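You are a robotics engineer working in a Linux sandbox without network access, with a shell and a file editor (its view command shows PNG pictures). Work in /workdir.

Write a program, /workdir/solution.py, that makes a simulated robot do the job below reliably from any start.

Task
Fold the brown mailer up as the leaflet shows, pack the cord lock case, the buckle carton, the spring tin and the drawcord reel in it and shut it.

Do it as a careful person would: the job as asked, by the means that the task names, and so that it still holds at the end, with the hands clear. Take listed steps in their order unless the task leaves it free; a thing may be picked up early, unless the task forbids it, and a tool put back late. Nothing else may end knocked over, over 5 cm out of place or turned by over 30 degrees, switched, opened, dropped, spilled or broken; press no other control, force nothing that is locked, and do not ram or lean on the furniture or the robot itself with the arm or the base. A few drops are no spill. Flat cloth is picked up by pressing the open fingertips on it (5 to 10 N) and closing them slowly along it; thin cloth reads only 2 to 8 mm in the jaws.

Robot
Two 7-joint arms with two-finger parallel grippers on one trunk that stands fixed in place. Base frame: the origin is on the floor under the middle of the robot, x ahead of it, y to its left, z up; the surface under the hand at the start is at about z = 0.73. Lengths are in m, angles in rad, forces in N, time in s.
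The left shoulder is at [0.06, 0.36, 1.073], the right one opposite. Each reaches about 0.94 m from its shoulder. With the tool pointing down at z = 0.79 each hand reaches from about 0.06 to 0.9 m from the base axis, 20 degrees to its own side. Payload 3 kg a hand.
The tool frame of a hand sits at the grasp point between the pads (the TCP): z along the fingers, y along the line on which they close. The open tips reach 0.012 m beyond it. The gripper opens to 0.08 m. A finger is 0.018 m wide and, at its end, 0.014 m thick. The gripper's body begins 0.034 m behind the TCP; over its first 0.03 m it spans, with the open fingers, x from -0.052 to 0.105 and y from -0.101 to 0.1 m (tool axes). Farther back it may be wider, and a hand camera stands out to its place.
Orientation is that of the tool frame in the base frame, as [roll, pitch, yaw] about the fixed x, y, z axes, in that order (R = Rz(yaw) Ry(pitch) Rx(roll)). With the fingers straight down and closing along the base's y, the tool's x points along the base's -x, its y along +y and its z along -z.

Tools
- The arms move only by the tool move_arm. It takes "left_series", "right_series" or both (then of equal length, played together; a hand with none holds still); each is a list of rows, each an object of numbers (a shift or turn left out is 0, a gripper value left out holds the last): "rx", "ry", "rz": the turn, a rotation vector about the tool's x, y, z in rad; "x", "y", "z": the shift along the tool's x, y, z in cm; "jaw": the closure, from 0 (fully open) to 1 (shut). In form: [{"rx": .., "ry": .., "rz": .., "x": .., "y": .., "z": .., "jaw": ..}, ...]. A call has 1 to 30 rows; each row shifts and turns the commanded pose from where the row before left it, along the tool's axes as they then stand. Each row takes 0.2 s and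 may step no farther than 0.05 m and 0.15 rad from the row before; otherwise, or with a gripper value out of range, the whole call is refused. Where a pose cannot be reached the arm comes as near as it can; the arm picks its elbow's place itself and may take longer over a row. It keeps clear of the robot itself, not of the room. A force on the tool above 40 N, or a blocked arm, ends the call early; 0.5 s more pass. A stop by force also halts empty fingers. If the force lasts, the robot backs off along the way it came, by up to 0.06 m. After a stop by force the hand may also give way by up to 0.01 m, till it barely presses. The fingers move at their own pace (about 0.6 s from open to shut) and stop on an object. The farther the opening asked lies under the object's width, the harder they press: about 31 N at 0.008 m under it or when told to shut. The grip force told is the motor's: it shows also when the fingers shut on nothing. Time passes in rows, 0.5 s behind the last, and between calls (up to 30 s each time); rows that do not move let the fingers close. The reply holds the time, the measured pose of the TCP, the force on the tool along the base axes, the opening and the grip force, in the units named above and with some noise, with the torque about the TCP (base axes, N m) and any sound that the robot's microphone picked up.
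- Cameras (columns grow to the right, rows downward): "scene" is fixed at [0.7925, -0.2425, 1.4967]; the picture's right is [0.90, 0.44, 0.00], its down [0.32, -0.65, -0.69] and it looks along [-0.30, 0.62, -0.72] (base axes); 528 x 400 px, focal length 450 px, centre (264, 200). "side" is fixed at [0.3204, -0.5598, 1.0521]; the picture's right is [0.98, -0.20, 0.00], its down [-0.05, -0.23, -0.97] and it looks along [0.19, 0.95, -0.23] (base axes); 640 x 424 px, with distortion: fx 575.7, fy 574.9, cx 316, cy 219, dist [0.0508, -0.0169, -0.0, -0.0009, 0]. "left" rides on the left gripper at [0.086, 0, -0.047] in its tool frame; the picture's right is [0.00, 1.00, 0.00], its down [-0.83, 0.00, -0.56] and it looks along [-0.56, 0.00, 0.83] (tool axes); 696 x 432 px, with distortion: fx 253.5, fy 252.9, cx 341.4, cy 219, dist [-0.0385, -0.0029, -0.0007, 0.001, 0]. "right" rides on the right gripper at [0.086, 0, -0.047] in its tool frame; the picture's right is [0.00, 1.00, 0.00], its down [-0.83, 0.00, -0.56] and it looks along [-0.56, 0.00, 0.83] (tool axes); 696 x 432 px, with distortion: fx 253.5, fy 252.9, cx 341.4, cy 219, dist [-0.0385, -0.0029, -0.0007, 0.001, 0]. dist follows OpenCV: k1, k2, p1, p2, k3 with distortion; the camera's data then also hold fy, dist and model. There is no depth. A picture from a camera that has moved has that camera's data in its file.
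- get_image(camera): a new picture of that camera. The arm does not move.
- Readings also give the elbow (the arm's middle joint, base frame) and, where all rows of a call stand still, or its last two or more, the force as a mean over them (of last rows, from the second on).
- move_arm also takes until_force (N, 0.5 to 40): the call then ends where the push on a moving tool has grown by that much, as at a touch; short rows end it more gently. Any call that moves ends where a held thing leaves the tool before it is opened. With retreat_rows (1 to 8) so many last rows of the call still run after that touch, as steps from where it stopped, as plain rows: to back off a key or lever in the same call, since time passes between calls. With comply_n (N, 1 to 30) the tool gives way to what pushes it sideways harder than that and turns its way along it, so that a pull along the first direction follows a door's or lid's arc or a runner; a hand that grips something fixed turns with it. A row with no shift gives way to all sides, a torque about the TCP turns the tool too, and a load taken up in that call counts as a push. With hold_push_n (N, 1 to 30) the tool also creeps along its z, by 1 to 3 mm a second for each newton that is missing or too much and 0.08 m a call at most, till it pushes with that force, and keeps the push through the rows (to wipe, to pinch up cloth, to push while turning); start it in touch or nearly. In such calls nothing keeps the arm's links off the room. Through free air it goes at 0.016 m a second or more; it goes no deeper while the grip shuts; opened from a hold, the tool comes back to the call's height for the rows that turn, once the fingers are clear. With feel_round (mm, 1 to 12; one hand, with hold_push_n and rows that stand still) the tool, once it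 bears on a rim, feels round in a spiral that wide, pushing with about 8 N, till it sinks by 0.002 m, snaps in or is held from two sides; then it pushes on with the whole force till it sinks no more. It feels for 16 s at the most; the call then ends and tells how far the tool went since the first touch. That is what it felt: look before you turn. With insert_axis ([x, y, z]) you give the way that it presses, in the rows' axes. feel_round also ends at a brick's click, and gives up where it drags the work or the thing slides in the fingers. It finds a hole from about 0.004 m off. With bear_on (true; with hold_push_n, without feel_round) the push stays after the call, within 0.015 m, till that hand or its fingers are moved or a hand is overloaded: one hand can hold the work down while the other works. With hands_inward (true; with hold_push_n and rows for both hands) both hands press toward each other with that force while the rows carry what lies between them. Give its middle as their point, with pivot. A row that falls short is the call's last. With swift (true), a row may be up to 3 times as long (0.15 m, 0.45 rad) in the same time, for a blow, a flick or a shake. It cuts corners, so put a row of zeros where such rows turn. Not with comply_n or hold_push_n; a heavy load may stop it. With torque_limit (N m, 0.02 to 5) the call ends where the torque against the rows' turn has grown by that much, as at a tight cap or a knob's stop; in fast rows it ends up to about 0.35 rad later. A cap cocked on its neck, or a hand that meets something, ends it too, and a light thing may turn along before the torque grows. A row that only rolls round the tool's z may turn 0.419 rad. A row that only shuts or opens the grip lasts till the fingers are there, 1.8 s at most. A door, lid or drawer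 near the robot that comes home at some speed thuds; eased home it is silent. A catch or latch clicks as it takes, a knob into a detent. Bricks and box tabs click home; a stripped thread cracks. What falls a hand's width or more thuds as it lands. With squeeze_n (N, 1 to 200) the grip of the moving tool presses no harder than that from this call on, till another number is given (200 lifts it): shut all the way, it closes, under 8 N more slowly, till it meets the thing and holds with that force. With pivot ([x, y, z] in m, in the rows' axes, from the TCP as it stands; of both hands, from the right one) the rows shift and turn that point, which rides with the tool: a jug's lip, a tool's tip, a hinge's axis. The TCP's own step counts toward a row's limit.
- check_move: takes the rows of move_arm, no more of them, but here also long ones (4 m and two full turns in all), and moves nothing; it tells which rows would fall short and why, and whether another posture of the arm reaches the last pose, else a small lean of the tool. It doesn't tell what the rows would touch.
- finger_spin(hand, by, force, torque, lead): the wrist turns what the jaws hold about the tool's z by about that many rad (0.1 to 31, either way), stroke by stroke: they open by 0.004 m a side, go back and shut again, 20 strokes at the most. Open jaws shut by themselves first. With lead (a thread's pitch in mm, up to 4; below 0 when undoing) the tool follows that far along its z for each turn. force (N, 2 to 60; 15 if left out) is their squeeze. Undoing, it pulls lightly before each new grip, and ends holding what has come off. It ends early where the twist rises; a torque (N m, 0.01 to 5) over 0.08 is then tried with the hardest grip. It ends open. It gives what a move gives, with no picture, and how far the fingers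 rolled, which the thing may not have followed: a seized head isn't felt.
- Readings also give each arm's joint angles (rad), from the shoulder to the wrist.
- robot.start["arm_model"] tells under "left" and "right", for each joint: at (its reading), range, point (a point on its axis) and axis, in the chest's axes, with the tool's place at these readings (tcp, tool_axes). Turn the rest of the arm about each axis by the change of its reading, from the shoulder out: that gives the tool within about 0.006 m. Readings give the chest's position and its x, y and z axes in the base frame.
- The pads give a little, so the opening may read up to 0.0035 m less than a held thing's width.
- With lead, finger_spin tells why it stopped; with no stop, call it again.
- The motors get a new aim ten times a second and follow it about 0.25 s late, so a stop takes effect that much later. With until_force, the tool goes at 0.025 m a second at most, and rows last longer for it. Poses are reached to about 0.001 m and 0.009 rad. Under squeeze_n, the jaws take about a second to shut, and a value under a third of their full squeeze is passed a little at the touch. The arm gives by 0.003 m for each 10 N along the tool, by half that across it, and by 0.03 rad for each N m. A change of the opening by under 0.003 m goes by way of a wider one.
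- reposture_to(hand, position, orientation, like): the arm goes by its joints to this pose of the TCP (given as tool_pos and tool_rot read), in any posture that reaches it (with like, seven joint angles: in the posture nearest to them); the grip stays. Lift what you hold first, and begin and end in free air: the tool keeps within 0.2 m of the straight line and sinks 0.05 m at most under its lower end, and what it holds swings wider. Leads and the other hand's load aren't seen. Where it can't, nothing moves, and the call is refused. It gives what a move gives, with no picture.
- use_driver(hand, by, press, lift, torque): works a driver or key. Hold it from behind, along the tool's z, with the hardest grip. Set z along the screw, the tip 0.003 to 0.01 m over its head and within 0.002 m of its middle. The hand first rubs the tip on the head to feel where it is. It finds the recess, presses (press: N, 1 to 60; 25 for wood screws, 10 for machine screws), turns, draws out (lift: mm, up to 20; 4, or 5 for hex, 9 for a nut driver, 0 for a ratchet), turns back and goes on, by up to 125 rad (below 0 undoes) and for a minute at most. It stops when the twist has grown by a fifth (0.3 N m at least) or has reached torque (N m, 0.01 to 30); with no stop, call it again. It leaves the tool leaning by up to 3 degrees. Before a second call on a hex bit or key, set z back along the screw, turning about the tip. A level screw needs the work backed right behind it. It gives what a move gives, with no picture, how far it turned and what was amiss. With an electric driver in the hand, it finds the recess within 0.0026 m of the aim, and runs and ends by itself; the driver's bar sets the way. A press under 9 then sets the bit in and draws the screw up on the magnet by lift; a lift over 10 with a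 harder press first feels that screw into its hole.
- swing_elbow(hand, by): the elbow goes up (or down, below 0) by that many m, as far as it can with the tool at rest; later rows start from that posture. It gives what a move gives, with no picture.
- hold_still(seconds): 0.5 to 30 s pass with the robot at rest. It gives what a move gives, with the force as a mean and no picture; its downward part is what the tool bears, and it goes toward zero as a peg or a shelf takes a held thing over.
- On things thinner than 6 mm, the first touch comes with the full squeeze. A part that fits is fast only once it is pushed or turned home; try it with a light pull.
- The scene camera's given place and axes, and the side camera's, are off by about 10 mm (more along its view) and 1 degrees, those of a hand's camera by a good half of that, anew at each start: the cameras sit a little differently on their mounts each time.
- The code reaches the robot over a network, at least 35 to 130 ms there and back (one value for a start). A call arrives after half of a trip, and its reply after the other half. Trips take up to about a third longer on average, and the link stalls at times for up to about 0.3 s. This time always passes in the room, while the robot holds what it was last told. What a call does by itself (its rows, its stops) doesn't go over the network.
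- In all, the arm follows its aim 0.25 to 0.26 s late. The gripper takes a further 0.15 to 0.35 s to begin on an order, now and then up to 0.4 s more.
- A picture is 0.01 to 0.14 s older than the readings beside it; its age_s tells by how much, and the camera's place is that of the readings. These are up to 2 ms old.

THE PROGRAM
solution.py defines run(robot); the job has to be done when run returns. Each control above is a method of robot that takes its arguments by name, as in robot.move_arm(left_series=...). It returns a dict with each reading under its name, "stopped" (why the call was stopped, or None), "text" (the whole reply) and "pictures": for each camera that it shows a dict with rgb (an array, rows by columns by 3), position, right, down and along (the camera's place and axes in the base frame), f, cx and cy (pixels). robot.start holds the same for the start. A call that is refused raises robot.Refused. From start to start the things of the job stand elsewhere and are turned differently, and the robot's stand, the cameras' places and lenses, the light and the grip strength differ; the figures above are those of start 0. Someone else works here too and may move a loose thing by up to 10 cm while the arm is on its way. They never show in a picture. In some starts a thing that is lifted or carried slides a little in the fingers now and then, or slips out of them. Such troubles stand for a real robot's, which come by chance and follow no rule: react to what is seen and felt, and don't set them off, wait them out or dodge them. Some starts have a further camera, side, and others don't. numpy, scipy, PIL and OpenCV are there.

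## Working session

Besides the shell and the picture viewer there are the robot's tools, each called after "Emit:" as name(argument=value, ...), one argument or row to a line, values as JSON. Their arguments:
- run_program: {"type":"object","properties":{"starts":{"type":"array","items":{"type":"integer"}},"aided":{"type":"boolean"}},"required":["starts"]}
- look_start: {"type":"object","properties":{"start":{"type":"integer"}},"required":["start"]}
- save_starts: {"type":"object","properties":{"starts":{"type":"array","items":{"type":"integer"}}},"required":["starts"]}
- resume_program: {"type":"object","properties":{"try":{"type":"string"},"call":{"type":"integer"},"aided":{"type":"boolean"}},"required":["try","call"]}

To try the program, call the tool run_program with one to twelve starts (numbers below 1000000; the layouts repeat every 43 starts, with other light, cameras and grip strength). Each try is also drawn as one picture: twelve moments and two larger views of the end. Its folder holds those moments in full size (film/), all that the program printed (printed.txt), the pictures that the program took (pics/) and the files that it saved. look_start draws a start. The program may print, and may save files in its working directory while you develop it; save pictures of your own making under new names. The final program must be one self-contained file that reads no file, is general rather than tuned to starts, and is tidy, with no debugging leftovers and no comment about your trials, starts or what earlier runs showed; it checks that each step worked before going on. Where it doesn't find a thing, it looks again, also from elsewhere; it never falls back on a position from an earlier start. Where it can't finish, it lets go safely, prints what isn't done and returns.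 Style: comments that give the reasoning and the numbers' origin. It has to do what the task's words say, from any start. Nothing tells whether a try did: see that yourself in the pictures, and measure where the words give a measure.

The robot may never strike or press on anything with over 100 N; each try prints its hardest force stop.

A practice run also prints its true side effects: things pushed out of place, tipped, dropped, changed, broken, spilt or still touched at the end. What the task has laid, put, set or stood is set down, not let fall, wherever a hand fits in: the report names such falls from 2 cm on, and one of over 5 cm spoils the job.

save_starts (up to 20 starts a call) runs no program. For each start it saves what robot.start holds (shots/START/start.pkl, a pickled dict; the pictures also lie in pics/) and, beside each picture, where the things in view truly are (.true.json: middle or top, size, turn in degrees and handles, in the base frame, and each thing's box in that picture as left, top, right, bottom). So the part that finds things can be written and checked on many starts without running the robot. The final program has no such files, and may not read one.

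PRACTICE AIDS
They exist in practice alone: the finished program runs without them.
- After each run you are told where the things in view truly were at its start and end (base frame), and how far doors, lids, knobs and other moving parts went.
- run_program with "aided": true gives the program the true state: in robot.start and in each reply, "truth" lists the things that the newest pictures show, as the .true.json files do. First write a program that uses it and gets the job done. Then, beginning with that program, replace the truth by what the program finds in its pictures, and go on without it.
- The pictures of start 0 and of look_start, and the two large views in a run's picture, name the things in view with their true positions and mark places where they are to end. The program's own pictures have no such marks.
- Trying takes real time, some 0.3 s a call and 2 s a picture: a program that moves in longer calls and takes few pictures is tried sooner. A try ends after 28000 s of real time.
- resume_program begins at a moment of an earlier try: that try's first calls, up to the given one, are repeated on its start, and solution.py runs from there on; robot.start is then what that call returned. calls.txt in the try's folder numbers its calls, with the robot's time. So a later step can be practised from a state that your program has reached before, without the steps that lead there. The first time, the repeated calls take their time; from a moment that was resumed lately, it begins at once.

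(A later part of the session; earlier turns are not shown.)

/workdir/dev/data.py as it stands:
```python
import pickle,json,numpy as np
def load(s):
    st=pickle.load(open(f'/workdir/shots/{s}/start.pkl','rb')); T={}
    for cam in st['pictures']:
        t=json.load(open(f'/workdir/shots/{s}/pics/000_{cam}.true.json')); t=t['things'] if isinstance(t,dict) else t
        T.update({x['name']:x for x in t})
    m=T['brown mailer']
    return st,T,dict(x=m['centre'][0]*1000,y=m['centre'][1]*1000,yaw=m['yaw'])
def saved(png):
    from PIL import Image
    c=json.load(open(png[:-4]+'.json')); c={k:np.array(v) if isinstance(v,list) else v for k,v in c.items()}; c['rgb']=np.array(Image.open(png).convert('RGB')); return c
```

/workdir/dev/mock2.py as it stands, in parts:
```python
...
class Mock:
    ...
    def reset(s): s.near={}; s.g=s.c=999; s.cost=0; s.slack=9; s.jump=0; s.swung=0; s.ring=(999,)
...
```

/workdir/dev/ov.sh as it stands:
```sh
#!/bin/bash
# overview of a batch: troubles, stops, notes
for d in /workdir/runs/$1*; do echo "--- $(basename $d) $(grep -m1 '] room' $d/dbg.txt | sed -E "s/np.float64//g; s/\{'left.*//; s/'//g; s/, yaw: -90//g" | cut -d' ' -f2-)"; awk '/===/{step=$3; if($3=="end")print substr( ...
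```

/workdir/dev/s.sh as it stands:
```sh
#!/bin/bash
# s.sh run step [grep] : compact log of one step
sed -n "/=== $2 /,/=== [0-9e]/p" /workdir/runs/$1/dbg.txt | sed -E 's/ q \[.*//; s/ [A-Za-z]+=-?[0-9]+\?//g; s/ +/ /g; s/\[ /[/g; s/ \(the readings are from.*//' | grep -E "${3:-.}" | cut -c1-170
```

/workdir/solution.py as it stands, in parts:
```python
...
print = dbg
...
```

```bash
cd /workdir; cp -r src bak/src_064; dev/ov.sh 064 | cut -c1-170
```

```text
--- 064_start24 room 256.0 552.0 724.0 {x: (387.0), y: 32.0} {x: 490, y: 32.0} 
  2: [42] STOP stopped in row 17 (right hand): the force on the tool passed its limit at 46 N 
  2: raising the front wall: the front stands at 26 degrees
  8: [267] STOP stopped in row 1 (left hand): the held thing left the tool
  10: [304] NOTE ['the left forearm leant on something, up to 8 N']
[405] === end t=798 real 1355 lW=93 L=96? B=85? lbe=89 T=83? lO=90 rW=93 lP=87 rbe=90? F=89? lfe=90 lI=92 rO=90 rP=84 rI=96 rfe=90? M(0,-1,1) y0 t0
--- 064_start25 room 352.0 652.0 842.0 {x: 420, y: 132.0} {x: 490, y: 132.0} 
  6: [140] STOP stopped in row 21 (right hand): the force on the tool passed its limit at 40 N 
  7: [197] STOP stopped in row 1 (right hand): the held thing left the tool
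  8: [228] STOP stopped in row 1 (left hand): the held thing left the tool
[359] === end t=713 real 1233 rbe=90? rP=85 rO=90 rI=94 rW=93 rfe=90? B=88? L=92? F=89? lfe=90 lO=90 lbe=90 T=87? lP=87 lW=94 lI=92 M(1,-1,1) y-0 t0
--- 064_start28 room 354.0 550.0 796.0 {x: 420, y: 30.0} {x: 490, y: 30.0} 
  8: [218] STOP stopped in row 3 (left hand): the held thing left the tool
[349] === end t=709 real 1235 rW=94 rbe=89 rP=84 rO=90 rI=96 L=96? B=85? T=83? rfe=90? lO=90 lbe=89? lP=88 F=89? lfe=90 lI=91 lW=96 M(0,-1,1) y0 t0
--- 064_start29 room 356.0 552.0 836.0 {x: 420, y: 32.0} {x: 491.0, y: 32.0} 
  6: [163] STOP stopped in row 21 (right hand): the force on the tool passed its limit at 40 N 
  7: [198] STOP stopped in row 8 (right hand): the held thing left the tool
  7: [199] STOP stopped in row 2 (right hand): the held thing left the tool
  7: rolling in the right wall: stopped in row 2 (right hand): the held thing left the tool
  7: [222] STOP stopped in row 4 (right hand): the force on the tool passed its limit at 44 N 
  7: [224] STOP stopped in row 6 (right hand): the force on the tool passed its limit at 44 N 
  7: [226] STOP stopped in row 7 (right hand): the force on the tool passed its limit at 47 N 
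  7: rolling in the right wall: stopped in row 7 (right hand): the force on the tool passed its limit at 47 N 
  7: [249] STOP stopped in row 4 (right hand): the force on the tool passed its limit at 44 N 
  7: [251] STOP stopped in row 7 (right hand): the force on the tool passed its limit at 47 N 
  7: [253] STOP stopped in row 6 (right hand): the force on the tool passed its limit at 43 N 
  7: rolling in the right wall: stopped in row 6 (right hand): the force on the tool passed its limit at 43 N 
  7: rolling in the right wall: the right hand fell short
  7: Not done: rolling in the right wall
[280] === end t=590 real 1081 rbe=76 rO=50 rP=7 rI=69 B=76 rfe=68 F=64 lfe=67? lO=34? lbe=85? M(2,2,1) y0 t0
--- 064_start30 room 256.0 600.0 680.0 {x: (339.0), y: 80.0} {x: (474.0), y: 80.0} 
  2: [26] STOP stopped in row 5 (right hand): the force on the tool passed its limit at 40 N 
  2: raising the front wall: stopped in row 5 (right hand): the force on the tool passed its limit at 40 N 
  8: [228] STOP stopped in row 4 (left hand): the force on the tool passed its limit at 40 N 
  8: [230] STOP stopped in row 3 (left hand): the force on the tool passed its limit at 53 N 
  8: [232] STOP stopped in row 3 (left hand): the force on the tool passed its limit at 59 N 
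  8: rolling in the left wall: stopped in row 3 (left hand): the force on the tool passed its limit at 59 N 
  8: [251] STOP stopped in row 4 (left hand): the force on the tool passed its limit at 40 N 
  8: [252] STOP stopped in row 3 (left hand): the force on the tool passed its limit at 46 N 
  8: [253] STOP stopped in row 3 (left hand): the force on the tool passed its limit at 58 N 
  8: rolling in the left wall: stopped in row 3 (left hand): the force on the tool passed its limit at 58 N 
  8: [272] STOP stopped in row 4 (left hand): the force on the tool passed its limit at 40 N 
  8: [273] STOP stopped in row 3 (left hand): the force on the tool passed its limit at 55 N 
  8: [274] STOP stopped in row 3 (left hand): the force on the tool passed its limit at 47 N 
  8: rolling in the left wall: stopped in row 3 (left hand): the force on the tool passed its limit at 47 N 
  8: [293] STOP stopped in row 4 (left hand): the force on the tool passed its limit at 40 N 
  8: [294] STOP stopped in row 3 (left hand): the force on the tool passed its limit at 57 N 
  8: [295] STOP stopped in row 3 (left hand): the force on the tool passed its limit at 56 N 
  8: rolling in the left wall: stopped in row 3 (left hand): the force on the tool passed its limit at 56 N 
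  8: Not done: rolling in the left wall
[299] === end t=601 real 1138 B=84? F=88 rO=90 rbe=89 rP=84 rfe=90 lO=15? lbe=75? lfe=72? rI=95 M(2,-6,1) y-1 t0
--- 064_start31 room 352.0 602.0 840.0 {x: 420, y: 82.0} {x: 490, y: 82.0} 
  6: [155] STOP stopped in row 21 (right hand): the force on the tool passed its limit at 40 N 
  7: [202] STOP stopped in row 2 (right hand): the held thing left the tool
  8: [240] STOP stopped in row 8 (left hand): the held thing left the tool
  8: [242] STOP stopped in row 2 (left hand): the held thing left the tool
[376] === end t=773 real 1323 rW=95 L=96? rbe=90? T=82? B=85? rO=90 lW=96 rP=84 rI=96 lfe=90 lO=90 lbe=89 F=89? lP=87 lI=92 rfe=90? M(1,1,1) y-0 t0
--- 064_start32 room 356.0 548.0 812.0 {x: 420, y: 28.0} {x: 491.0, y: 28.0} 
  4: raising the back wall: the left arm cannot reach
  4: raising the back wall: the left arm cannot reach
  4: raising the back wall: the left arm cannot reach
  4: raising the back wall: the left arm cannot reach
  4: Not done: raising the back wall
[114] === end t=218 real 351 B=15? L=8? F=68 M(1,2,17) y1 t16
--- 064_start33 room 354.0 650.0 842.0 {x: 420, y: 130.0} {x: 490, y: 130.0} 
  2: raising the front wall: the right hand fell short
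  2: [44] STOP stopped in row 3 (right hand): the force on the tool passed its limit at 40 N 
  2: [46] NOTE ['right hand out of reach, approached as far as the arm can: row 3 (row 3: the arm would meet the other arm; short by 0.004 m and 
  8: [240] STOP stopped in row 1 (left hand): the held thing left the tool
  8: [243] STOP stopped in row 3 (left hand): the held thing left the tool
  11: packing the buckle carton: the buckle carton is not in the jaws
  12: [323] STOP stopped in row 21 (left hand): the held thing left the tool
  12: packing the drawcord reel: stopped in row 21 (left hand): the held thing left the tool
[411] === end t=840 real 1442 rfe=90? F=90? rO=90 rP=85 rI=94 lI=92 lfe=90? rbe=89 lP=87 lO=90 B=84? lbe=89 rW=95 lW=94 L=97? T=82? M(-1,-0,1) y0 t0
--- 064_start34 room 402.0 600.0 902.0 {x: 437.0, y: 80.0} {x: 537.0, y: 80.0} 
  2: raising the front wall: the right hand fell short
  2: [46] NOTE ['right hand out of reach, approached as far as the arm can: row 4 (row 4: the arm would meet the other arm; short by 0.004 m and 
  6: [155] STOP stopped in row 21 (right hand): the force on the tool passed its limit at 40 N 
  8: [229] STOP stopped in row 2 (left hand): the held thing left the tool
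  12: [289] STOP stopped in row 14 (left hand): the held thing left the tool
  12: packing the drawcord reel: stopped in row 14 (left hand): the held thing left the tool
[377] === end t=772 real 1285 rO=90 rfe=90? F=89? rP=93 rbe=89 rI=86 B=85? lfe=90? lO=90 rW=94 lP=87 lbe=89 lI=92 lW=93 T=83? L=96? M(1,-0,1) y-0 t0
--- 064_start35 room 306.0 554.0 782.0 {x: 420, y: 34.0} {x: 490, y: 34.0} 
  1: making room: the buckle carton is not in the jaws
  2: [68] STOP stopped in row 17 (left hand): the force on the tool passed its limit at 42 N 
  2: raising the front wall: the front stands at 26 degrees
  7: [259] STOP stopped in row 1 (right hand): the held thing left the tool
  7: [260] STOP stopped in row 2 (right hand): the held thing left the tool
  7: rolling in the right wall: stopped in row 2 (right hand): the held thing left the tool
  7: [294] STOP stopped in row 3 (right hand): the held thing left the tool
  8: [323] STOP stopped in row 1 (left hand): the held thing left the tool
[455] === end t=912 real 1521 B=86? rbe=90? L=95? rO=90 lbe=89 rW=94 F=89? lO=90 rP=93 lW=93 rfe=90? lfe=90 lP=87 T=84? rI=86 lI=92 M(1,-2,1) y-0 t0
--- 064_start37 room 354.0 652.0 850.0 {x: 420, y: 132.0} {x: 490, y: 132.0} 
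  6: [141] STOP stopped in row 21 (right hand): the force on the tool passed its limit at 40 N 
  7: [192] STOP stopped in row 2 (right hand): the force on the tool passed its limit at 40 N 
[355] === end t=714 real 1290 F=89? rfe=90? rO=90 lI=90 rP=93 lfe=90 rI=86 lP=90 B=89? rbe=90? lO=90 lbe=90 lW=93 L=92? rW=97 T=88? M(2,-1,1) y0 t0
--- 064_start38 room 354.0 600.0 858.0 {x: 420, y: 80.0} {x: 490, y: 80.0} 
  6: [164] STOP stopped in row 21 (right hand): the force on the tool passed its limit at 40 N 
  6: [165] STOP stopped in row 1 (right hand): the force on the tool passed its limit at 40 N 
  8: [248] STOP stopped in row 3 (left hand): the held thing left the tool
[377] === end t=784 real 1308 L=94? B=87? T=85? rW=95 lW=94 rbe=90? lbe=90 rO=90 lO=90 F=89? rfe=90? rP=85 rI=94 lfe=90 lP=95 lI=85 M(-0,-1,2) y-1 t0
```

```bash
cd /workdir; dev/s.sh 064_start29 7 | sed -E 's/ (lfe|lO|lbe|L)=[-0-9]+//g' | head -64 | cut -c1-165
```

```text
[188] === 7 rolling in the right wall t=397 real 736
[189] swing r cost 30.0 [-1.6 0.7 2. 2.5 -0.7 1.1 -0.7] 
[190] LOOK r 1.00 err(0.3,2.5) -0.3 F65(-6) lfe73(+6) rbe73(+3) rfe73(+6)
[191] approach:971 r [225 -28 94] e [-0.4 1. -2.3] F [-0.7 -1.3 0. ] w 0.0 | rO=44 B=73 rfe=67 M(-0,-2,2) y0 t0
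[193] fold_right_flap:1816 r [99 -67 92] e [-0. -0.1 0.2] F [2.5 -0.6 -0.3] w 66.2 | rbe=102 rO=93 rP=10 rI=8 rfe=96 F=64 M(-2,-3,4) y-1 t2
[194] fold_right_flap:1817 l [-74 52 153] e [-1.5 3.6 4.9] F [-3.2 2.6 16.6] w 2.7 | rbe=104 rO=92 rP=10 rI=9 rfe=95 F=64 M(-2,-5,2) y-0 t0
[195] fold_right_flap:1818 r [81 -31 73] e [0.1 -1. 1.8] F [3.7 -7.2 4.2] w 66.7 | rbe=90 rO=90 rP=56 rI=10 rfe=90 F=88 M(-1,-0,2) y1 t0
[196] fold_right_flap:1820 r [74 -35 57] e [-0.2 -0.6 1. ] F [0. -2.2 3.3] w 57.1 | rbe=90 rO=90 rP=88 rI=27 rfe=90 F=84 M(-1,1,1) y1 t0
[197] fold_right_flap:1821 r [72 -22 47] e [-0.8 -0.7 0.8] F [-0.4 -1.7 1. ] w 50.7 | rbe=90 rO=90 rP=90 rI=32 B=84 rfe=90 F=84 M(-0,1,2) y1 t0
[198] STOP stopped in row 8 (right hand): the held thing left the tool; the commanded pose is now the measured one
[199] STOP stopped in row 2 (right hand): the held thing left the tool; the commanded pose is now the measured one
[199] after_stop:736 l [-75 54 158] e [0. 0. 0.] F [0.7 0.4 -0.1] w 2.7 | rbe=89 rO=89 rP=76 rI=94 rfe=89 F=82 M(-0,-3,2) y1 t0
[199] seat_wall:1752 r [88 -21 36] e [0. 0. 0.] F [0.2 0.2 0.8] w 16.6 | rbe=89 rO=89 rP=76 rI=94 rfe=89 F=82 M(-0,-0,2) y1 t0
rolling in the right wall: stopped in row 2 (right hand): the held thing left the tool; the commanded pose is now the measured one
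[200] release:987 l [-117 53 215] e [-0.8 -0.7 -1.5] F [0.4 0.2 0.7] w 50.1 | rbe=89 rO=89 rP=74 rI=95 B=82 rfe=89 F=82 M(2,-1,2) y-0 t0
[201] let_go:996 l [-117 53 291] e [0.4 0.3 0.1] F [-0.8 0.4 -0.1] w 50.1 | rbe=89 rO=89 rP=74 rI=96 B=82 rfe=89 F=82 M(1,-0,2) y-0 t0
[202] release:987 r [88 -22 110] e [1.6 -3.1 0.3] F [0.2 -0.1 -0.9] w 50.4 | rbe=76 rO=50 rP=52 rI=54 B=77 rfe=72 F=71 M(3,-0,1) y1 t0
[203] let_go:996 r [88 -22 291] e [-1.4 1. -1.1] F [-0.4 0.6 0.3] w 50.4 | rP=52 rI=54 rfe=72 M(3,-0,1) y1 t0
[204] swing r cost 0.3 [-0.1 -1. 0. 2.8 0. 1.4 -0.1] 
[205] swing l cost 0.8 [0.4 -0.3 -0.1 2.5 -0. 1. -1.3] 
[206] swing r cost 0.4 [0.5 -0.2 -0.1 2.4 -0. 1. -1.1] 
[208] LOOK lr 0.97 err(0.7,0.8) 0.0 F72(+1) R0(+0) B77(+0) L2(+0) lfe73(+6) lO36(+1) rbe73(-3) rO51(+1) rP49(-3) rI51(-3)
[209] swing l cost 2.8 [1.7 0.6 -1.5 2.1 0.7 1.1 1.6] 
[210] LOOK l 0.98 err(0.4,1.0) 0.0 lfe73(+6) rbe73(-3) rP49(-3) rI51(-3)
[211] approach:971 l [-123 95 205] e [-1.1 -0.1 0. ] F [-0. -0.7 -0.4] w 60.1 | B=77 M(-0,-1,1) y-0 t0
[212] pinch:1407 l [-74 86 156] e [-0.2 0.7 0. ] F [0.2 0.3 -0.3] w 60.1 | B=77 M(-0,-1,1) y-0 t0
[213] pinch:1408 l [-74 86 156] e [-0.1 0.6 0. ] F [0.3 -0.2 0.9] w 2.6 | B=77 M(-0,-0,1) y-0 t0
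[214] hold_lid:1573 l [-74 86 152] e [-0.1 1.3 3.7] F [-0.1 1.8 9.1] w 2.6 | B=76 M(-0,-0,2) y-0 t0
[215] hold_lid:1574 l [-74 77 153] e [-0.2 1.4 4. ] F [0.5 2.5 9.7] w 2.6 | B=80 M(-0,-0,2) y-0 t0
[216] roll_right:1844 l [-74 52 153] e [-0.3 2. 6.2] F [-0.9 1.7 14.4] w 2.6 | B=88 M(-0,-0,2) y-0 t0
[217] swing r cost 3.5 [0.5 -0.1 0.1 2.3 0. 0.9 0.6] 
[218] LOOK r 1.00 err(-0.1,0.0) 0.6 lbe73(-9) lfe73(+6) lO37(+3) rbe73(-3) rO46(-4)
[219] approach:971 r [116 -22 102] e [0.6 1.5 1.3] F [-0.4 -1.2 0.1] w 79.9 | rbe=85 rO=45 rP=52 rI=54 rfe=69 M(0,-0,1) y-1 t0
[220] push_curled:1730 r [57 -22 64] e [0.8 -1.9 -1.1] F [1.3 0.2 -0.5] w 79.9 | rbe=89 rO=86 rP=51 rI=53 rfe=88 F=65 M(-1,-0,2) y-1 t0
[221] push_curled:1731 r [72 -22 47] e [0.1 -0.8 12.7] F [3.6 -9.5 27.3] w 57.7 | rbe=89 rO=83 rP=7 rI=105 rfe=87 F=65 M(0,-0,1) y0 t0
[222] STOP stopped in row 4 (right hand): the force on the tool passed its limit at 44 N
[223] after_stop:736 l [-74 52 153] e [-0.2 1.8 6. ] F [1. 1.3 19.7] w 2.9 | rbe=89 rO=83 rP=6 rI=107 rfe=86 F=65 M(1,1,1) y-0 t0
[224] STOP stopped in row 6 (right hand): the force on the tool passed its limit at 44 N
[225] after_stop:736 l [-74 52 153] e [-0. 1.4 5.9] F [2.2 2.4 18.4] w 2.5 | rbe=89 rO=83 rP=5 rI=107 rfe=86 F=65 M(1,1,1) y-0 t0
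[226] STOP stopped in row 7 (right hand): the force on the tool passed its limit at 47 N
[226] after_stop:737 r [72 -21 60] e [0. 0. 0.] F [0.6 -0.8 6.1] w 57.4 | rbe=89 rO=83 rP=5 rI=108 rfe=86 F=65 M(0,2,1) y0 t0
[226] after_stop:737 r [72 -21 60] e [0. 0. 0.] F [0.6 -0.8 6.1] w 57.4 | rbe=89 rO=83 rP=5 rI=108 rfe=86 F=65 M(0,2,1) y0 t0
[226] seat_wall:1752 r [72 -21 60] e [0. 0. 0.] F [0.6 -0.8 6.1] w 57.4 | rbe=89 rO=83 rP=5 rI=108 rfe=86 F=65 M(0,2,1) y0 t0
rolling in the right wall: stopped in row 7 (right hand): the force on the tool passed its limit at 47 N
[227] release:987 l [-116 53 216] e [-0.7 -2.1 0.5] F [0.8 -0.5 -0.4] w 50.6 | rbe=88 rO=84 rP=5 rI=108 B=81 rfe=86 F=65 M(1,2,2) y-0 t0
[228] let_go:996 l [-116 53 289] e [-0. -0.9 -1.2] F [-0.5 -0.3 0.1] w 50.6 | rbe=88 rO=84 rP=5 rI=108 B=80 rfe=86 F=65 M(1,3,2) y-0 t0
[229] release:987 r [71 -21 135] e [1.5 0.6 -0.8] F [-0.1 0.3 -0.3] w 71.7 | rbe=76 rO=51 rP=21 rI=64 B=77 rfe=68 F=65 M(-19,3,1) y-2 t0
[230] let_go:996 r [71 -21 289] e [-2.9 -0.6 1.9] F [0.5 -0.1 -0.2] w 71.7 | rP=21 rI=64 rfe=68 M(-19,3,1) y-2 t0
[231] swing r cost 0.2 [-0.1 -1. 0. 2.8 0. 1.4 -0.1] 
[232] swing l cost 0.8 [0.4 -0.3 -0.1 2.5 -0. 1. -1.3] 
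[233] swing r cost 0.4 [0.5 -0.2 -0.1 2.4 -0. 1. -1.1] 
[235] LOOK lr 0.97 err(0.2,1.1) -0.3 F65(+0) R0(+0) B77(-0) L3(+1) lfe73(+6) lO36(+1) rbe73(-4) rfe73(+5) rO51(+0) rP13(-8) rI72(+9)
[236] swing l cost 2.4 [1.5 0.2 -1.2 2.1 0.2 1. 1.8] 
[237] LOOK l 0.97 err(0.3,1.1) -0.4 lfe73(+6) rbe73(-4) rfe73(+5) rP13(-8) rI72(+9)
[238] approach:971 l [-123 95 205] e [1.9 1.4 0.7] F [0.2 0.4 -0.6] w 60.9 | B=77 M(-0,-1,1) y0 t0
[239] pinch:1407 l [-74 86 156] e [-0.4 -0.5 0.1] F [0.1 0.4 0.2] w 60.9 | B=77 M(-0,-1,1) y0 t0
[240] pinch:1408 l [-74 86 156] e [-0.4 -0.4 0.2] F [-0.4 -0.2 -0.3] w 3.0 | B=77 M(-0,-1,1) y0 t0
[241] hold_lid:1573 l [-74 86 152] e [-0.7 1.5 3.4] F [-0.8 1.3 9.4] w 3.0 | B=75 M(-0,-1,2) y0 t0
[242] hold_lid:1574 l [-74 77 153] e [-0.7 1.4 3.5] F [1.2 1.6 10.7] w 3.0 | B=79 M(-0,-0,2) y0 t0
[243] roll_right:1844 l [-74 52 153] e [-0.7 2.7 6.1] F [0.6 2.2 14.1] w 2.8 | B=88 M(-0,-0,2) y0 t0
[244] swing r cost 2.9 [0.6 -0.1 0.1 2.3 0. 0.9 0.6] 
[245] LOOK r 1.00 err(1.0,-0.4) 0.2 lbe73(-8) lfe73(+6) lO37(+3) rbe73(-4) rfe73(+5) rO48(-3) rP13(-8) rI72(+8)
[246] approach:971 r [116 -22 102] e [1. -0.4 -0.2] F [1.2 0.1 -0.6] w 79.6 | rbe=84 rO=46 rP=21 rI=64 rfe=67 M(-1,0,1) y-0 t0
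[247] push_curled:1730 r [57 -22 64] e [0.4 -0.1 1.2] F [1.1 -0.3 -1. ] w 79.6 | rbe=89 rO=87 rP=31 rI=64 rfe=88 F=64 M(-1,0,2) y-0 t0
```

```bash
cd /workdir; dev/s.sh 064_start30 8 | sed -E 's/ (rfe|rO|rbe|L|rP|rI)=[-0-9]+//g' | head -20 | cut -c1-165;  dev/s.sh 064_start32 4 | head -22 | cut -c1-165
```

```text
[217] === 8 rolling in the left wall t=480 real 903
[218] swing r cost 0.9 [1.2 -0. -0.4 2.2 -0. 1. -0.8] 
[219] LOOK r 0.92 err(-2.1,0.6) -0.3 rP88(+4) rI92(-3)
[220] approach:971 r [68 -53 101] e [1.1 -1.2 0.4] F [0.7 -0.6 -0.4] w 49.6 | B=84 F=89 M(2,-1,1) y0 t0
[221] pinch:1407 r [68 -54 51] e [-1. 0.2 0.2] F [0.2 -0.4 0.3] w 49.6 | B=84 F=89 lfe=71 M(2,-1,1) y0 t0
[222] pinch:1408 r [68 -54 51] e [-1.4 0.2 0.7] F [-1. 1.3 2. ] w 2.9 | B=84 F=89 lfe=71 M(2,1,2) y0 t0
[223] set_front:1739 r [68 -55 48] e [-0.9 0.8 3.5] F [-0.1 1.1 10.4] w 2.9 | B=84 F=90 lfe=71 M(2,0,1) y0 t0
[224] swing l cost 6.6 [-0.2 -0.5 0.3 2.6 0.2 1. -1.6] 
[225] LOOK l 1.00 err(-1.4,2.3) 0.1 B88(+5) L-3(-4) rP88(+4) rI92(-3)
[226] approach:971 l [-241 -28 57] e [1.2 -3.1 2.8] F [-0. -0.1 0.9] w 0.0 | B=84 F=90 lO=10 M(1,-2,1) y-0 t0
[227] set_front:1739 r [68 -61 48] e [-0.6 0.9 3.4] F [0.7 -0.7 9.4] w 2.9 | B=84 F=89 lO=12 M(2,0,6) y0 t5
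[228] STOP stopped in row 4 (left hand): the force on the tool passed its limit at 40 N
[229] after_stop:736 r [68 -61 48] e [-0.6 0.6 3.4] F [1.6 -0.6 7.6] w 2.9 | B=84 F=88 lO=13 M(2,0,6) y0 t5
[230] STOP stopped in row 3 (left hand): the force on the tool passed its limit at 53 N
[231] after_stop:736 r [68 -61 48] e [-0.8 0.9 3.5] F [-1. 0.3 9.4] w 2.9 | B=84 F=88 lO=14 M(2,0,6) y0 t5
[232] STOP stopped in row 3 (left hand): the force on the tool passed its limit at 59 N
[232] after_stop:737 l [-241 -26 35] e [0. 0. 0.] F [-0.5 -0.3 6.4] w 0.1 | B=84 F=88 lO=14 M(1,-1,6) y-0 t5
[232] after_stop:737 l [-241 -26 35] e [0. 0. 0.] F [-0.5 -0.3 6.4] w 0.1 | B=84 F=88 lO=14 M(1,-1,6) y-0 t5
[232] fold_left_flap:1833 l [-241 -26 35] e [0. 0. 0.] F [-0.5 -0.3 6.4] w 0.1 | B=84 F=88 lO=14 M(1,-1,6) y-0 t5
rolling in the left wall: stopped in row 3 (left hand): the force on the tool passed its limit at 59 N
[68] === 4 raising the back wall t=149 real 267
[69] swing r cost 4.0 [1.8 -0.7 -1.4 2.6 -0.9 1. -0.3] 
[70] LOOK r 1.00 err(-1.6,-1.4) 0.2 L3(-4)
[71] approach:971 r [188 0 55] e [0.8 -0.5 -1. ] F [-0.5 0.4 0.5] w 80.1 | F=68 M(2,1,17) y-0 t16
[72] raise_back:1525 r [188 0 19] e [-0.3 0.1 -1.3] F [0.3 -0.2 -0.5] w 80.1 | F=68 M(2,-1,3) y-0 t1
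[73] raise_back:1526 r [188 0 12] e [-0.1 0.3 3.2] F [2.7 -1.1 12.2] w 80.1 | F=68 M(2,-1,2) y-0 t0
[74] press:756 r [188 0 9] e [-0.1 0.3 6.2] F [0.5 -0.6 18.3] w 80.1 | F=68 M(2,-1,2) y-0 t0
[75] press:756 r [188 0 8] e [-0.1 0.3 7.2] F [2.3 -0.6 24. ] w 80.1 | F=68 M(2,-1,2) y-0 t0
[76] swing:853 l [-200 114 200] e [0.6 0.2 0.8] F [0.2 -0.3 0.2] w 69.8 | B=16 F=68 M(2,-1,2) y-0 t0
[76] swing FAILED left 152.85403180307821 [[0.2 0.1 0.1 2.4 -0. 0.7 -1.3]]
raising the back wall: the left arm cannot reach
[77] release:987 r [188 0 83] e [-0.6 -1.1 -1.2] F [-0.6 -0.4 0.1] w 80.1 | F=68 M(2,1,16) y-0 t15
[78] let_go:996 r [188 0 200] e [-2.5 -2.4 -0.9] F [0.3 -0.2 0.8] w 80.1 | M(2,1,17) y-0 t16
[79] swing l cost 0.2 [0.4 -0.3 -0.1 2.5 -0. 1. -1.2] 
[80] swing r cost 0.4 [0.5 -0.2 -0.1 2.4 -0. 1. -1.1] 
[82] LOOK lr 1.00 err(-1.3,-1.8) 0.3 F68(+1) R16(-0) B15(-0) L3(-5)
[83] swing r cost 3.9 [1.8 -0.7 -1.4 2.6 -0.9 1. -0.3] 
[84] LOOK r 1.00 err(-1.4,-1.6) 0.2 L2(-5)
[85] approach:971 r [188 0 55] e [-3.1 -1.8 -1.2] F [-0.3 -0.4 -0.2] w 80.1 | B=16 F=68 M(1,2,17) y-0 t16
[86] raise_back:1525 r [188 0 19] e [-1.9 -1.7 -0.5] F [-0.8 -0.5 -0.2] w 80.1 | B=16 F=68 M(1,-0,3) y1 t2
[87] raise_back:1526 r [188 0 12] e [-1.9 -1.4 3.1] F [1. -3.2 11.9] w 80.1 | B=16 F=68 M(1,-0,2) y1 t0
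[88] press:756 r [188 0 9] e [-1.9 -1.4 6.1] F [1.6 -2.2 21.3] w 80.1 | B=16 F=68 M(1,-0,2) y1 t0
```

```bash
cd /workdir; cat dev/mock2.py; sed -n 1,200p dev/tail.py
```

```text
"""kinematics-only check of src/ over the layouts: mock2.py [-v] starts..."""
import sys,glob,time,os
os.environ['OMP_NUM_THREADS']=os.environ['OPENBLAS_NUM_THREADS']='1'
from data import *
exec(compile(''.join(open(f).read() for f in sorted(glob.glob('/workdir/src/[a-z]_*.py'))),'/workdir/solution.py','exec'))
cv2.setNumThreads(1)
np.set_printoptions(precision=1,suppress=True,linewidth=200)
VERB='-v' in sys.argv
class Mock:
    class Refused(Exception): pass
    def __init__(s,n):
        s.st,s.T,s.m=load(n); st=s.st; s.arm={h:Arm(st['arm_model'][h],st['chest position'],st['chest axes']) for h in OTHER}
        s.q={h:np.array([st[h+'_joint angles']]) for h in OTHER}; s.w={h:.08 for h in OTHER}; s.t=0; s.cmd={h:[x[0] for x in s.arm[h].forward(s.q[h])[:2]] for h in OTHER}
        s.start=dict(st,**s.reply()); s.reset(); s.bot=None
    def reset(s): s.near={}; s.g=s.c=999; s.cost=0; s.slack=9; s.jump=0; s.swung=0; s.ring=(999,)
    def reply(s):
        r=dict(stopped=None,text='click click',clock=s.t)
        for h,a in s.arm.items():
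            p,R,_,_=a.forward(s.q[h]); r.update({h+'_tool_pos':p[0]/1000,h+'_tool_rot':Rotation.from_matrix(R[0]).as_euler('xyz'),h+'_ft_force':[0,0,30],h+'_width':s.w[h],h+'_joint angles':s.q[h][0]})
        return r
    def check(s):
        B={h:s.arm[h].balls(s.q[h]) for h in OTHER}; g=gap(B['left'],B['right'])[0]; c=min(s.bot.room.clearance(some(b,0,-3))[0] for b in B.values())
        s.g=min(s.g,g); s.c=min(s.c,c); s.slack=min(s.slack,*[np.minimum(s.q[h]-a.low,a.high-s.q[h]).min() for h,a in s.arm.items()])
        b=B['right']; d=b[0][0]-vec(s.bot.room.edge+175,s.bot.room.wall-815,TABLE+40); d=np.hypot(np.maximum(0,np.hypot(d[:,0],d[:,1])-50),np.maximum(0,d[:,2]))-b[1]; d[-2:]=999
        if d.min()<s.ring[0]:
            f=sys._getframe(1)
            while f.f_code.co_name in('go','grip','shift','rise','together','move_arm','reposture_to','swing','approach'): f=f.f_back
            s.ring=(round(d.min()),int(d.argmin())-16,f.f_code.co_name)
        if VERB and min(g,c)<12:
            f=sys._getframe(1)
            while f.f_code.co_name in('go','grip','shift','rise','together','move_arm','reposture_to','swing','approach'): f=f.f_back
            key=(f.f_code.co_name,f.f_lineno,'arm' if g<c else 'room'); b=B['left']; wl=s.bot.room.wall-b[0][0,:,1]-b[1]
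            D=np.linalg.norm(B['left'][0][0][:,None]-B['right'][0][0],axis=2)-b[1][:,None]-b[1]
            if min(g,c)<s.near.get(key,(12,))[0]: s.near[key]=(round(min(g,c)),tuple(map(int,np.unravel_index(D.argmin(),D.shape))) if g<c else ('wall',int(wl.argmin()),round(wl.min())),s.q['left'][0],s.q['right'][0])
    def move_arm(s,left_series=None,right_series=None,**kw):
        S={h:x for h,x in(('left',left_series),('right',right_series)) if x}
        for i in range(max(map(len,S.values()))):
            for h,x in S.items():
                row=x[i]; p,R=s.cmd[h]; d=np.array([row.get(c,0) for c in'xyz'])*10; rv=[row.get('r'+c,0) for c in'xyz']
                assert np.linalg.norm(d)<=50 and np.linalg.norm(rv)<=.15
                s.cmd[h]=p+R@d,R@Rotation.from_rotvec(rv).as_matrix(); q,_=s.arm[h].solve(s.q[h],*s.cmd[h],10); s.jump=max(s.jump,np.abs(q-s.q[h]).max()); s.q[h]=q
                if 'jaw' in row: s.w[h]=.08*(1-row['jaw'])
            s.t+=.2; s.check()
        s.t+=.6; return s.reply()
    def reposture_to(s,hand,position,orientation,like):
        s.cmd[hand]=np.array(position)*1000,Rotation.from_euler('xyz',orientation).as_matrix(); q0=s.q[hand]; q1,_=s.arm[hand].solve(np.array([like]),*s.cmd[hand],10)
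        for u in np.linspace(0,1,12): s.q[hand]=q0+(q1-q0)*u; s.check()
        s.t+=3; s.cost=max(s.cost,s.bot.lastcost); return s.reply()
    def swing_elbow(s,hand,by):
        a=s.arm[hand]; s.swung+=1; h=lambda q:a.forward(q)[2][0,3,2]; h0=h(s.q[hand])
        for _ in range(60):
            c=[a.solve(s.q[hand]+d*vec(.02,0,-.02,0,0,0,0),*s.cmd[hand],10)[0] for d in(1,-1)]; q=max(c,key=h)
            if h(q)<=h(s.q[hand]) or h(q)>h0+by*1000: break
            s.q[hand]=q
        return s.reply()
    def hold_still(s,seconds): s.t+=seconds; return s.reply()
_Bot=Bot
class Bot(_Bot):
    def plan(s,*a): r=super().plan(*a); s.lastcost=r[1]; return r
    def swing(s,hand,way,leave_room=None):
        if VERB:
            s.rise(hand); others=s.balls(OTHER[hand]); q,c=_Bot.plan(s,hand,way,others,leave_room)
            if c>9 and q is not None:
                a=s.arm[hand]; b=a.balls(q); f=sys._getframe(1)
                while f.f_code.co_name in('approach','pinch'): f=f.f_back
                D=np.linalg.norm(b[0][:,:,None]-others[0][0],axis=3)-b[1][:,None]-others[1]; sl=np.minimum(q-a.low,a.high-q)
                print('      swing',f.f_code.co_name,hand,f'{c:.0f} n{len(q)} slack {sl.min():.2f}@',*np.unravel_index(sl.argmin(),sl.shape),f'q6 {np.abs(q[:,5]).min():.2f} jump {np.abs(np.diff(q,axis=0)).max():.2f} own {a.own_clearance(b).min():.0f}@{a.own_clearance(b).argmin()} room {s.room.clearance(b).min():.0f}@{s.room.clearance(b).argmin()} gap {D.min():.0f}@',*np.unravel_index(D.argmin(),D.shape),q[0],q[len(q)//2])
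        super().swing(hand,way,leave_room)
    def shot(s,hand,picture=None): return super().shot(hand,s.robot.st['pictures'][hand]) if s.robot.t==0 else s.first[hand]
    def look(s,hands,doubt=None):
        for h in hands: s.set_frame(h,s.state)
    def spot(s,name,shots,area):
        if name not in s.items: t=s.robot.T[name]; s.items[name]=dict(x=t['centre'][0]*1000,y=t['centre'][1]*1000,yaw=0 if is_round(name) else t['yaw'])
        return True
    def width(s,hand):
        f=sys._getframe(1); return f.f_locals['grasp'][1] if 'grasp' in f.f_locals else 9.4 if f.f_code.co_name=='seat_wall' else super().width(hand)
still_pinched=lambda *a:None
_shift=shift_item
def shift_item(bot,name,swept): bot.shifts+=name[0]; return _shift(bot,name,swept)
for n in [int(a) for a in sys.argv[1:] if a!='-v']:
    r=Mock(n); bot=r.bot=Bot(r); bot.first={h:bot.shot(h) for h in OTHER}; bot.shifts=''
    find_blank=lambda shots:r.m; fine_fit=lambda *a:(r.m,1); o=''; t0=time.time()
    for i,(name,step) in enumerate(STEPS[:int(os.environ.get('LAST',99))+1]):
        r.reset(); t=r.t; c=time.time()
        try: step(bot)
        except Trouble as e:
            o+=f' !!{i} {e}'
            if VERB: print(bot.items,bot.room.wall,bot.room.edge); import traceback; print([(f.name,f.lineno) for f in traceback.extract_tb(e.__traceback__)],r.q)
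            break
        for k,v in r.near.items(): print('     ',k,v)
        if VERB: print(i,name,f'sim {r.t-t:.0f} cpu {time.time()-c:.1f} cost {r.cost:.1f} gap {r.g:.0f} room {r.c:.0f} slack {r.slack:.2f} jump {r.jump:.2f}')
        bad=(f'c{r.cost:.0f}'*int(r.cost>10)+f'g{r.g:.0f}'*int(r.g<12)+f'r{r.c:.0f}'*int(r.c<5 and i>0)+f's{r.slack:.2f}'*int(r.slack<.03)+f'j{r.jump:.1f}'*int(r.jump>.6)+f'E{r.swung}'*int(r.swung>0)+f'RING{r.ring}'*int(r.ring[0]<8))
        if bad: o+=f' {i}:{bad}'
    bot.place=bot.place or ROOM; bot.first_place=bot.first_place or ROOM; print(n,f"X{bot.first_place['x']:.0f}/{bot.place['x']:.0f} Y{bot.place['y']:.0f} sim {r.t:.0f} cpu {time.time()-t0:.0f} [{bot.shifts}]",getattr(bot,'info',''),o,flush=True)


# ================= DEV ONLY =================
import pickle, time, json, os, sys, linecache
SLOW = __SLOW__
np.set_printoptions(precision=1, suppress=True, linewidth=200)
LAST = __LAST__
RESUME = __RESUME__
AID = __AID__
TN = {'front wall': 'front', 'back wall': 'back', 'tuck flap': 'tuck', 'left lid wing': 'left wing', 'right lid wing': 'right wing'}
AB = {'base': 'R', 'front': 'F', 'back': 'B', 'lid': 'L', 'tuck': 'T'}
for s_ in ('left', 'right'):
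    for a_, b_ in (('outer wall', 'O'), ('wall top', 'P'), ('inner wall', 'I'), ('front ear', 'fe'), ('back ear', 'be'), ('wing', 'W')): AB[s_ + ' ' + a_] = s_[0] + b_
DBG = []
def dbg(*a): DBG.append(' '.join(map(str, a)))
_print = print
print = dbg
class Count:
    def __init__(s, robot): s._r = robot; s.n = 0; s.Refused = robot.Refused; s.start = robot.start; s.T = {}; s.fresh = set(); s.note(robot.start); s.clock = 0
    def note(s, r):
        t = r.get('truth') or []; t = t['things'] if isinstance(t, dict) else t
        s.T.update({x['name']: x for x in t}); s.fresh = {x['name'] for x in t}; s.clock = float((re.search(r'(?:clock|time)\D{0,4}([\d.]+)', r.get('text', '')) or [0, s.__dict__.get('clock', 0)])[1])
    def __getattr__(s, name):
        def call(**kw):
            s.n += 1; r = getattr(s._r, name)(**kw); s.note(r)
            notes = [l for l in r['text'].split('\n') if l and not l.startswith(('clock', 'left_', 'right_', 'chest', 'left joints allow', 'right joints allow', 'stopped', 'stops so far', 'picture'))]
            if notes and name != 'get_image': dbg(f'[{s.n}] NOTE', notes)
            if r.get('stopped'): dbg(f'[{s.n}] STOP', r['stopped'][:150])
            return r
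        return call
    def true(s):
        m = s.T.get('brown mailer')
        if not m: return None
        st = {'x': m['centre'][0] * 1000, 'y': m['centre'][1] * 1000, 'yaw': m['yaw'], 'base': m['tilt']}
        for n, t in s.T.items():
            k = TN.get(n[13:], n[13:])
            if 'now' in t and k in AB: st[k] = t['now']
        return st
_Bot = Bot
class Bot(_Bot):
    def say(s, *a): dbg(f'[{s.robot.n}]', *a)
    def angles(s, hand):
        t = s.robot.true()
        if not t: return ''
        m = s.robot.T['brown mailer']; R, o = s.frame[hand]; d = R.T @ (np.array(m['centre']) * 1000 - o)
        return ' '.join(f"{AB[k]}={v:.0f}{'' if any(TN.get(n[13:], n[13:]) == k for n in s.robot.fresh) else '?'}" for k, v in t.items() if k in AB and k != 'base' and abs(v) > 2.5) + f" M({d[0]:.0f},{d[1]:.0f},{d[2]:.0f}) y{wrap(m['yaw'] - np.degrees(np.arctan2(R[1, 0], R[0, 0]))):.0f} t{m['tilt']}"
    def together(s, ways, *a, **kw):
        f = sys._getframe(1)
        while f.f_code.co_name in ('go', 'grip', 'shift', 'rise', 'together'): f = f.f_back
        src = linecache.getline('solution.py', f.f_lineno).strip(); n = len(next(iter(ways.values())))
        for key, (chunk, cams) in SLOW.items():
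            if not kw.pop('whole', 0) and n > chunk and eval(key, {'fn': f.f_code.co_name, 'src': src, 'n': n, **f.f_locals}):
                for i in range(0, n, chunk):
                    s.together({h: w[i:i + chunk] for h, w in ways.items()}, *a, **kw)
                    for c in cams: s.robot.get_image(camera=c); s.say("      pic", s.angles("left"))
                return
        try: super().together(ways, *a, **kw)
        finally:
            for h in ways: s.say('   ', f'{f.f_code.co_name}:{f.f_lineno}', h[0], np.round(s.pose(h)[0]).astype(int), 'e', s.short(h), 'F', s.force(h), 'w', round(s.width(h), 1), '|', s.angles(h), 'q', np.array2string(s.joints(h)[0], precision=2))
    def swing(s, hand, way, leave_room=None):
        s.lastplan = None
        try: super().swing(hand, way, leave_room)
        except Exception: s.say('   swing FAILED', hand, s.lastplan and s.lastplan[1], s.joints(hand)); raise
        q, c = s.lastplan
        s.say('   swing', hand[0], f'cost {c:.1f}', q[0], '' if np.abs(q[0] - s.joints(hand)[0]).max() < 0.15 else f'DIFFERS {s.joints(hand)[0]}')
    def plan(s, *a):
        s.lastplan = super().plan(*a); return s.lastplan
    def shot(s, hand, picture=None):
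        picture = s.robot.get_image(camera=hand)['pictures'][hand]
        s.taken.append(dict(n=s.robot.n, hand=hand, reply={k: v for k, v in s.reply.items() if k.startswith(('left', 'right'))}, true=s.robot.true(), things={k: v for k, v in s.robot.T.items() if k in ITEMS}))
        return super().shot(hand, picture)
    def report(s, t, share, prior, doubt, hands):
        e = {k: wrap(s.state.get(k, 0) - t.get(k, 0)) if k not in 'xy' else s.state[k] - t[k] for k in s.state}
        d = rot(Z, -t['yaw']) @ vec(e['x'], e['y'], 0)
        s.say('LOOK', ''.join(h[0] for h in hands), f"{share:.2f} err({d[0]:.1f},{d[1]:.1f}) {e['yaw']:.1f}", ' '.join(f'{AB[k]}{s.state[k]:.0f}({e[k]:+.0f})' for k in e if k in AB and (abs(e[k]) > 2.5 or k in doubt)))
        return e, d
    def look(s, hands, doubt=None):
        prior = dict(s.state); t0 = time.time(); fail = None
        try: super().look(hands, doubt)
        except Trouble as e: fail = e
        t = s.robot.true(); s.looks.append(dict(n=s.robot.n, count=len(hands), prior=prior, doubt=doubt or {}, got=dict(s.state), share=SHARE[0]))
        if t:
            e, d = s.report(t, SHARE[0], prior, doubt or {}, hands)
            if AID and (fail or np.abs(d).max() > 4 or abs(e['yaw']) > 2.5 or any(abs(e[k]) > 12 and not ('ear' in k and min(s.state[k], t.get(k, 0)) > 55) for k in (doubt or {}))):
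                s.say('!!! AIDED', fail); fail = None; s.expect({k: v for k, v in t.items() if k in 'x y yaw' or k in (doubt or {})})
                for h in hands: s.set_frame(h, s.state)
        else: s.say('LOOK', f'{SHARE[0]:.2f}', {AB.get(k, k): round(v) for k, v in s.state.items()})
        if fail: raise fail
    def spot(s, name, shots, area):
        ok = super().spot(name, shots, area); t = s.robot.T.get(name)
        if ok and t: i = s.items[name]; s.say('SPOT', name, f"({i['x']:.0f},{i['y']:.0f}) err({i['x'] - t['centre'][0] * 1000:.1f},{i['y'] - t['centre'][1] * 1000:.1f}) {0 if is_round(name) else wrap(2 * (i['yaw'] - t['yaw'])) / 2:.0f} score {i['score']:.2f}")
        else: s.say('SPOT', name, ok and s.items[name])
        return ok
SHARE = [0]; _fit = fit_mailer
def fit_mailer(*a):
    r = _fit(*a); SHARE[0] = r[1]; return r
KEEP = ('shunned', 'came_from', 'aim', 'frame', 'room', 'high', 'mount', 'state', 'items', 'holding', 'packed', 'settled', 'first_place', 'place')
def run(robot):
    t0 = time.time(); r = Count(robot); first = 0
    if RESUME:
        log = pickle.load(open(f'/workdir/runs/{RESUME[0]}/log.pkl', 'rb')); first = RESUME[1]
        r.start = {**robot.start, **log['model']}
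    bot = Bot(r); bot.taken = []; bot.looks = []; marks = {}
    if RESUME:
        m = log['marks'][first]; room = Room.__new__(Room); room.__dict__ = m['room']; m['room'] = room; r.T = {**m.pop('T'), **r.T}; m.pop('n'); bot.__dict__.update(m)
    try:
        for number, (name, step) in list(enumerate(STEPS))[first:LAST + 1]:
            bot.say(f'=== {number} {name} t={r.clock:.0f} real {time.time() - t0:.0f}')
            if number: marks[number] = pickle.loads(pickle.dumps({**{k: getattr(bot, k) for k in KEEP}, 'room': bot.room.__dict__, 'T': r.T, 'n': r.n}))
            if not achieve(bot, name, step): print('Not done:', name); break
            if number == 0:
                bot.say('room', bot.room.edge, bot.room.wall, bot.room.foot(bot.place['y']), bot.first_place, bot.place, bot.mount)
                if r.true(): bot.report(r.true(), 0, {}, {}, '')
        else:
            if LAST + 1 < len(STEPS): marks[LAST + 1] = pickle.loads(pickle.dumps({**{k: getattr(bot, k) for k in KEEP}, 'room': bot.room.__dict__, 'T': r.T, 'n': r.n}))
    finally:
        bot.say(f'=== end t={r.clock:.0f} real {time.time() - t0:.0f}', bot.angles('left'))
        open('dbg.txt', 'w').write('\n'.join(DBG) + '\n'); _print(DBG[-1][:60])
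        pickle.dump(dict(marks=marks, taken=bot.taken, looks=bot.looks, mount=bot.mount, model={k: r.start[k] for k in ('arm_model', 'chest position', 'chest axes')}), open('log.pkl', 'wb'))
ATTEMPTS = __ATTEMPTS__

__EXTRA__
```

```bash
cd /workdir/dev; python3 - <<'E'
s=open('mock2.py').read()
s=s.replace("        r.reset(); t=r.t; c=time.time()\n","""        r.reset(); t=r.t; c=time.time()
        if os.environ.get('FROM') and i==int(os.environ['FROM'].split(':')[1]):
            import pickle; m=pickle.load(open(f"/workdir/runs/{os.environ['FROM'].split(':')[0]}/log.pkl",'rb'))['marks'][i]; bot.room.__dict__=m['room']
            for k in('state','items','place','first_place','high'): setattr(bot,k,m[k])
            print(bot.state)
""")
open('mock2.py','w').write(s)
E
FROM=064_start32:4 LAST=4 python3 mock2.py -v 32 | tail -8 | cut -c1-400
```

```text
0 finding the things sim 18 cpu 5.7 cost 11.3 gap 115 room 37 slack 0.09 jump 0.00
1 making room sim 0 cpu 0.1 cost 0.0 gap 999 room 999 slack 9.00 jump 0.00
2 raising the front wall sim 44 cpu 4.0 cost 6.3 gap 24 room 54 slack 0.27 jump 0.32
      swing tip_up_base right 13 n15 slack 0.34@ 1 3 q6 0.28 jump 0.92 own 153@2 room 275@11 gap 18@ 10 33 11 [ 0.7 -0.1  0.2  2.6  0.   0.6 -0.7] [ 0.1  0.4  0.6  2.3 -0.   0.7 -0.8]
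3 bending the back crease sim 54 cpu 4.5 cost 13.4 gap 43 room 40 slack 0.27 jump 0.53
{'x': np.float64(424.05052168579726), 'y': np.float64(25.084797300210344), 'yaw': np.float64(-92.76014844781454), 'front': 64.96945676190046, 'base': 17.41106812518696, 'back': 17.813711722320793, 'lid': 1.4754894813025143}
4 raising the back wall sim 41 cpu 1.0 cost 4.0 gap 58 room 51 slack 0.39 jump 0.32
32 X420/491 Y28 sim 156 cpu 15 []   0:c11 3:c13
```

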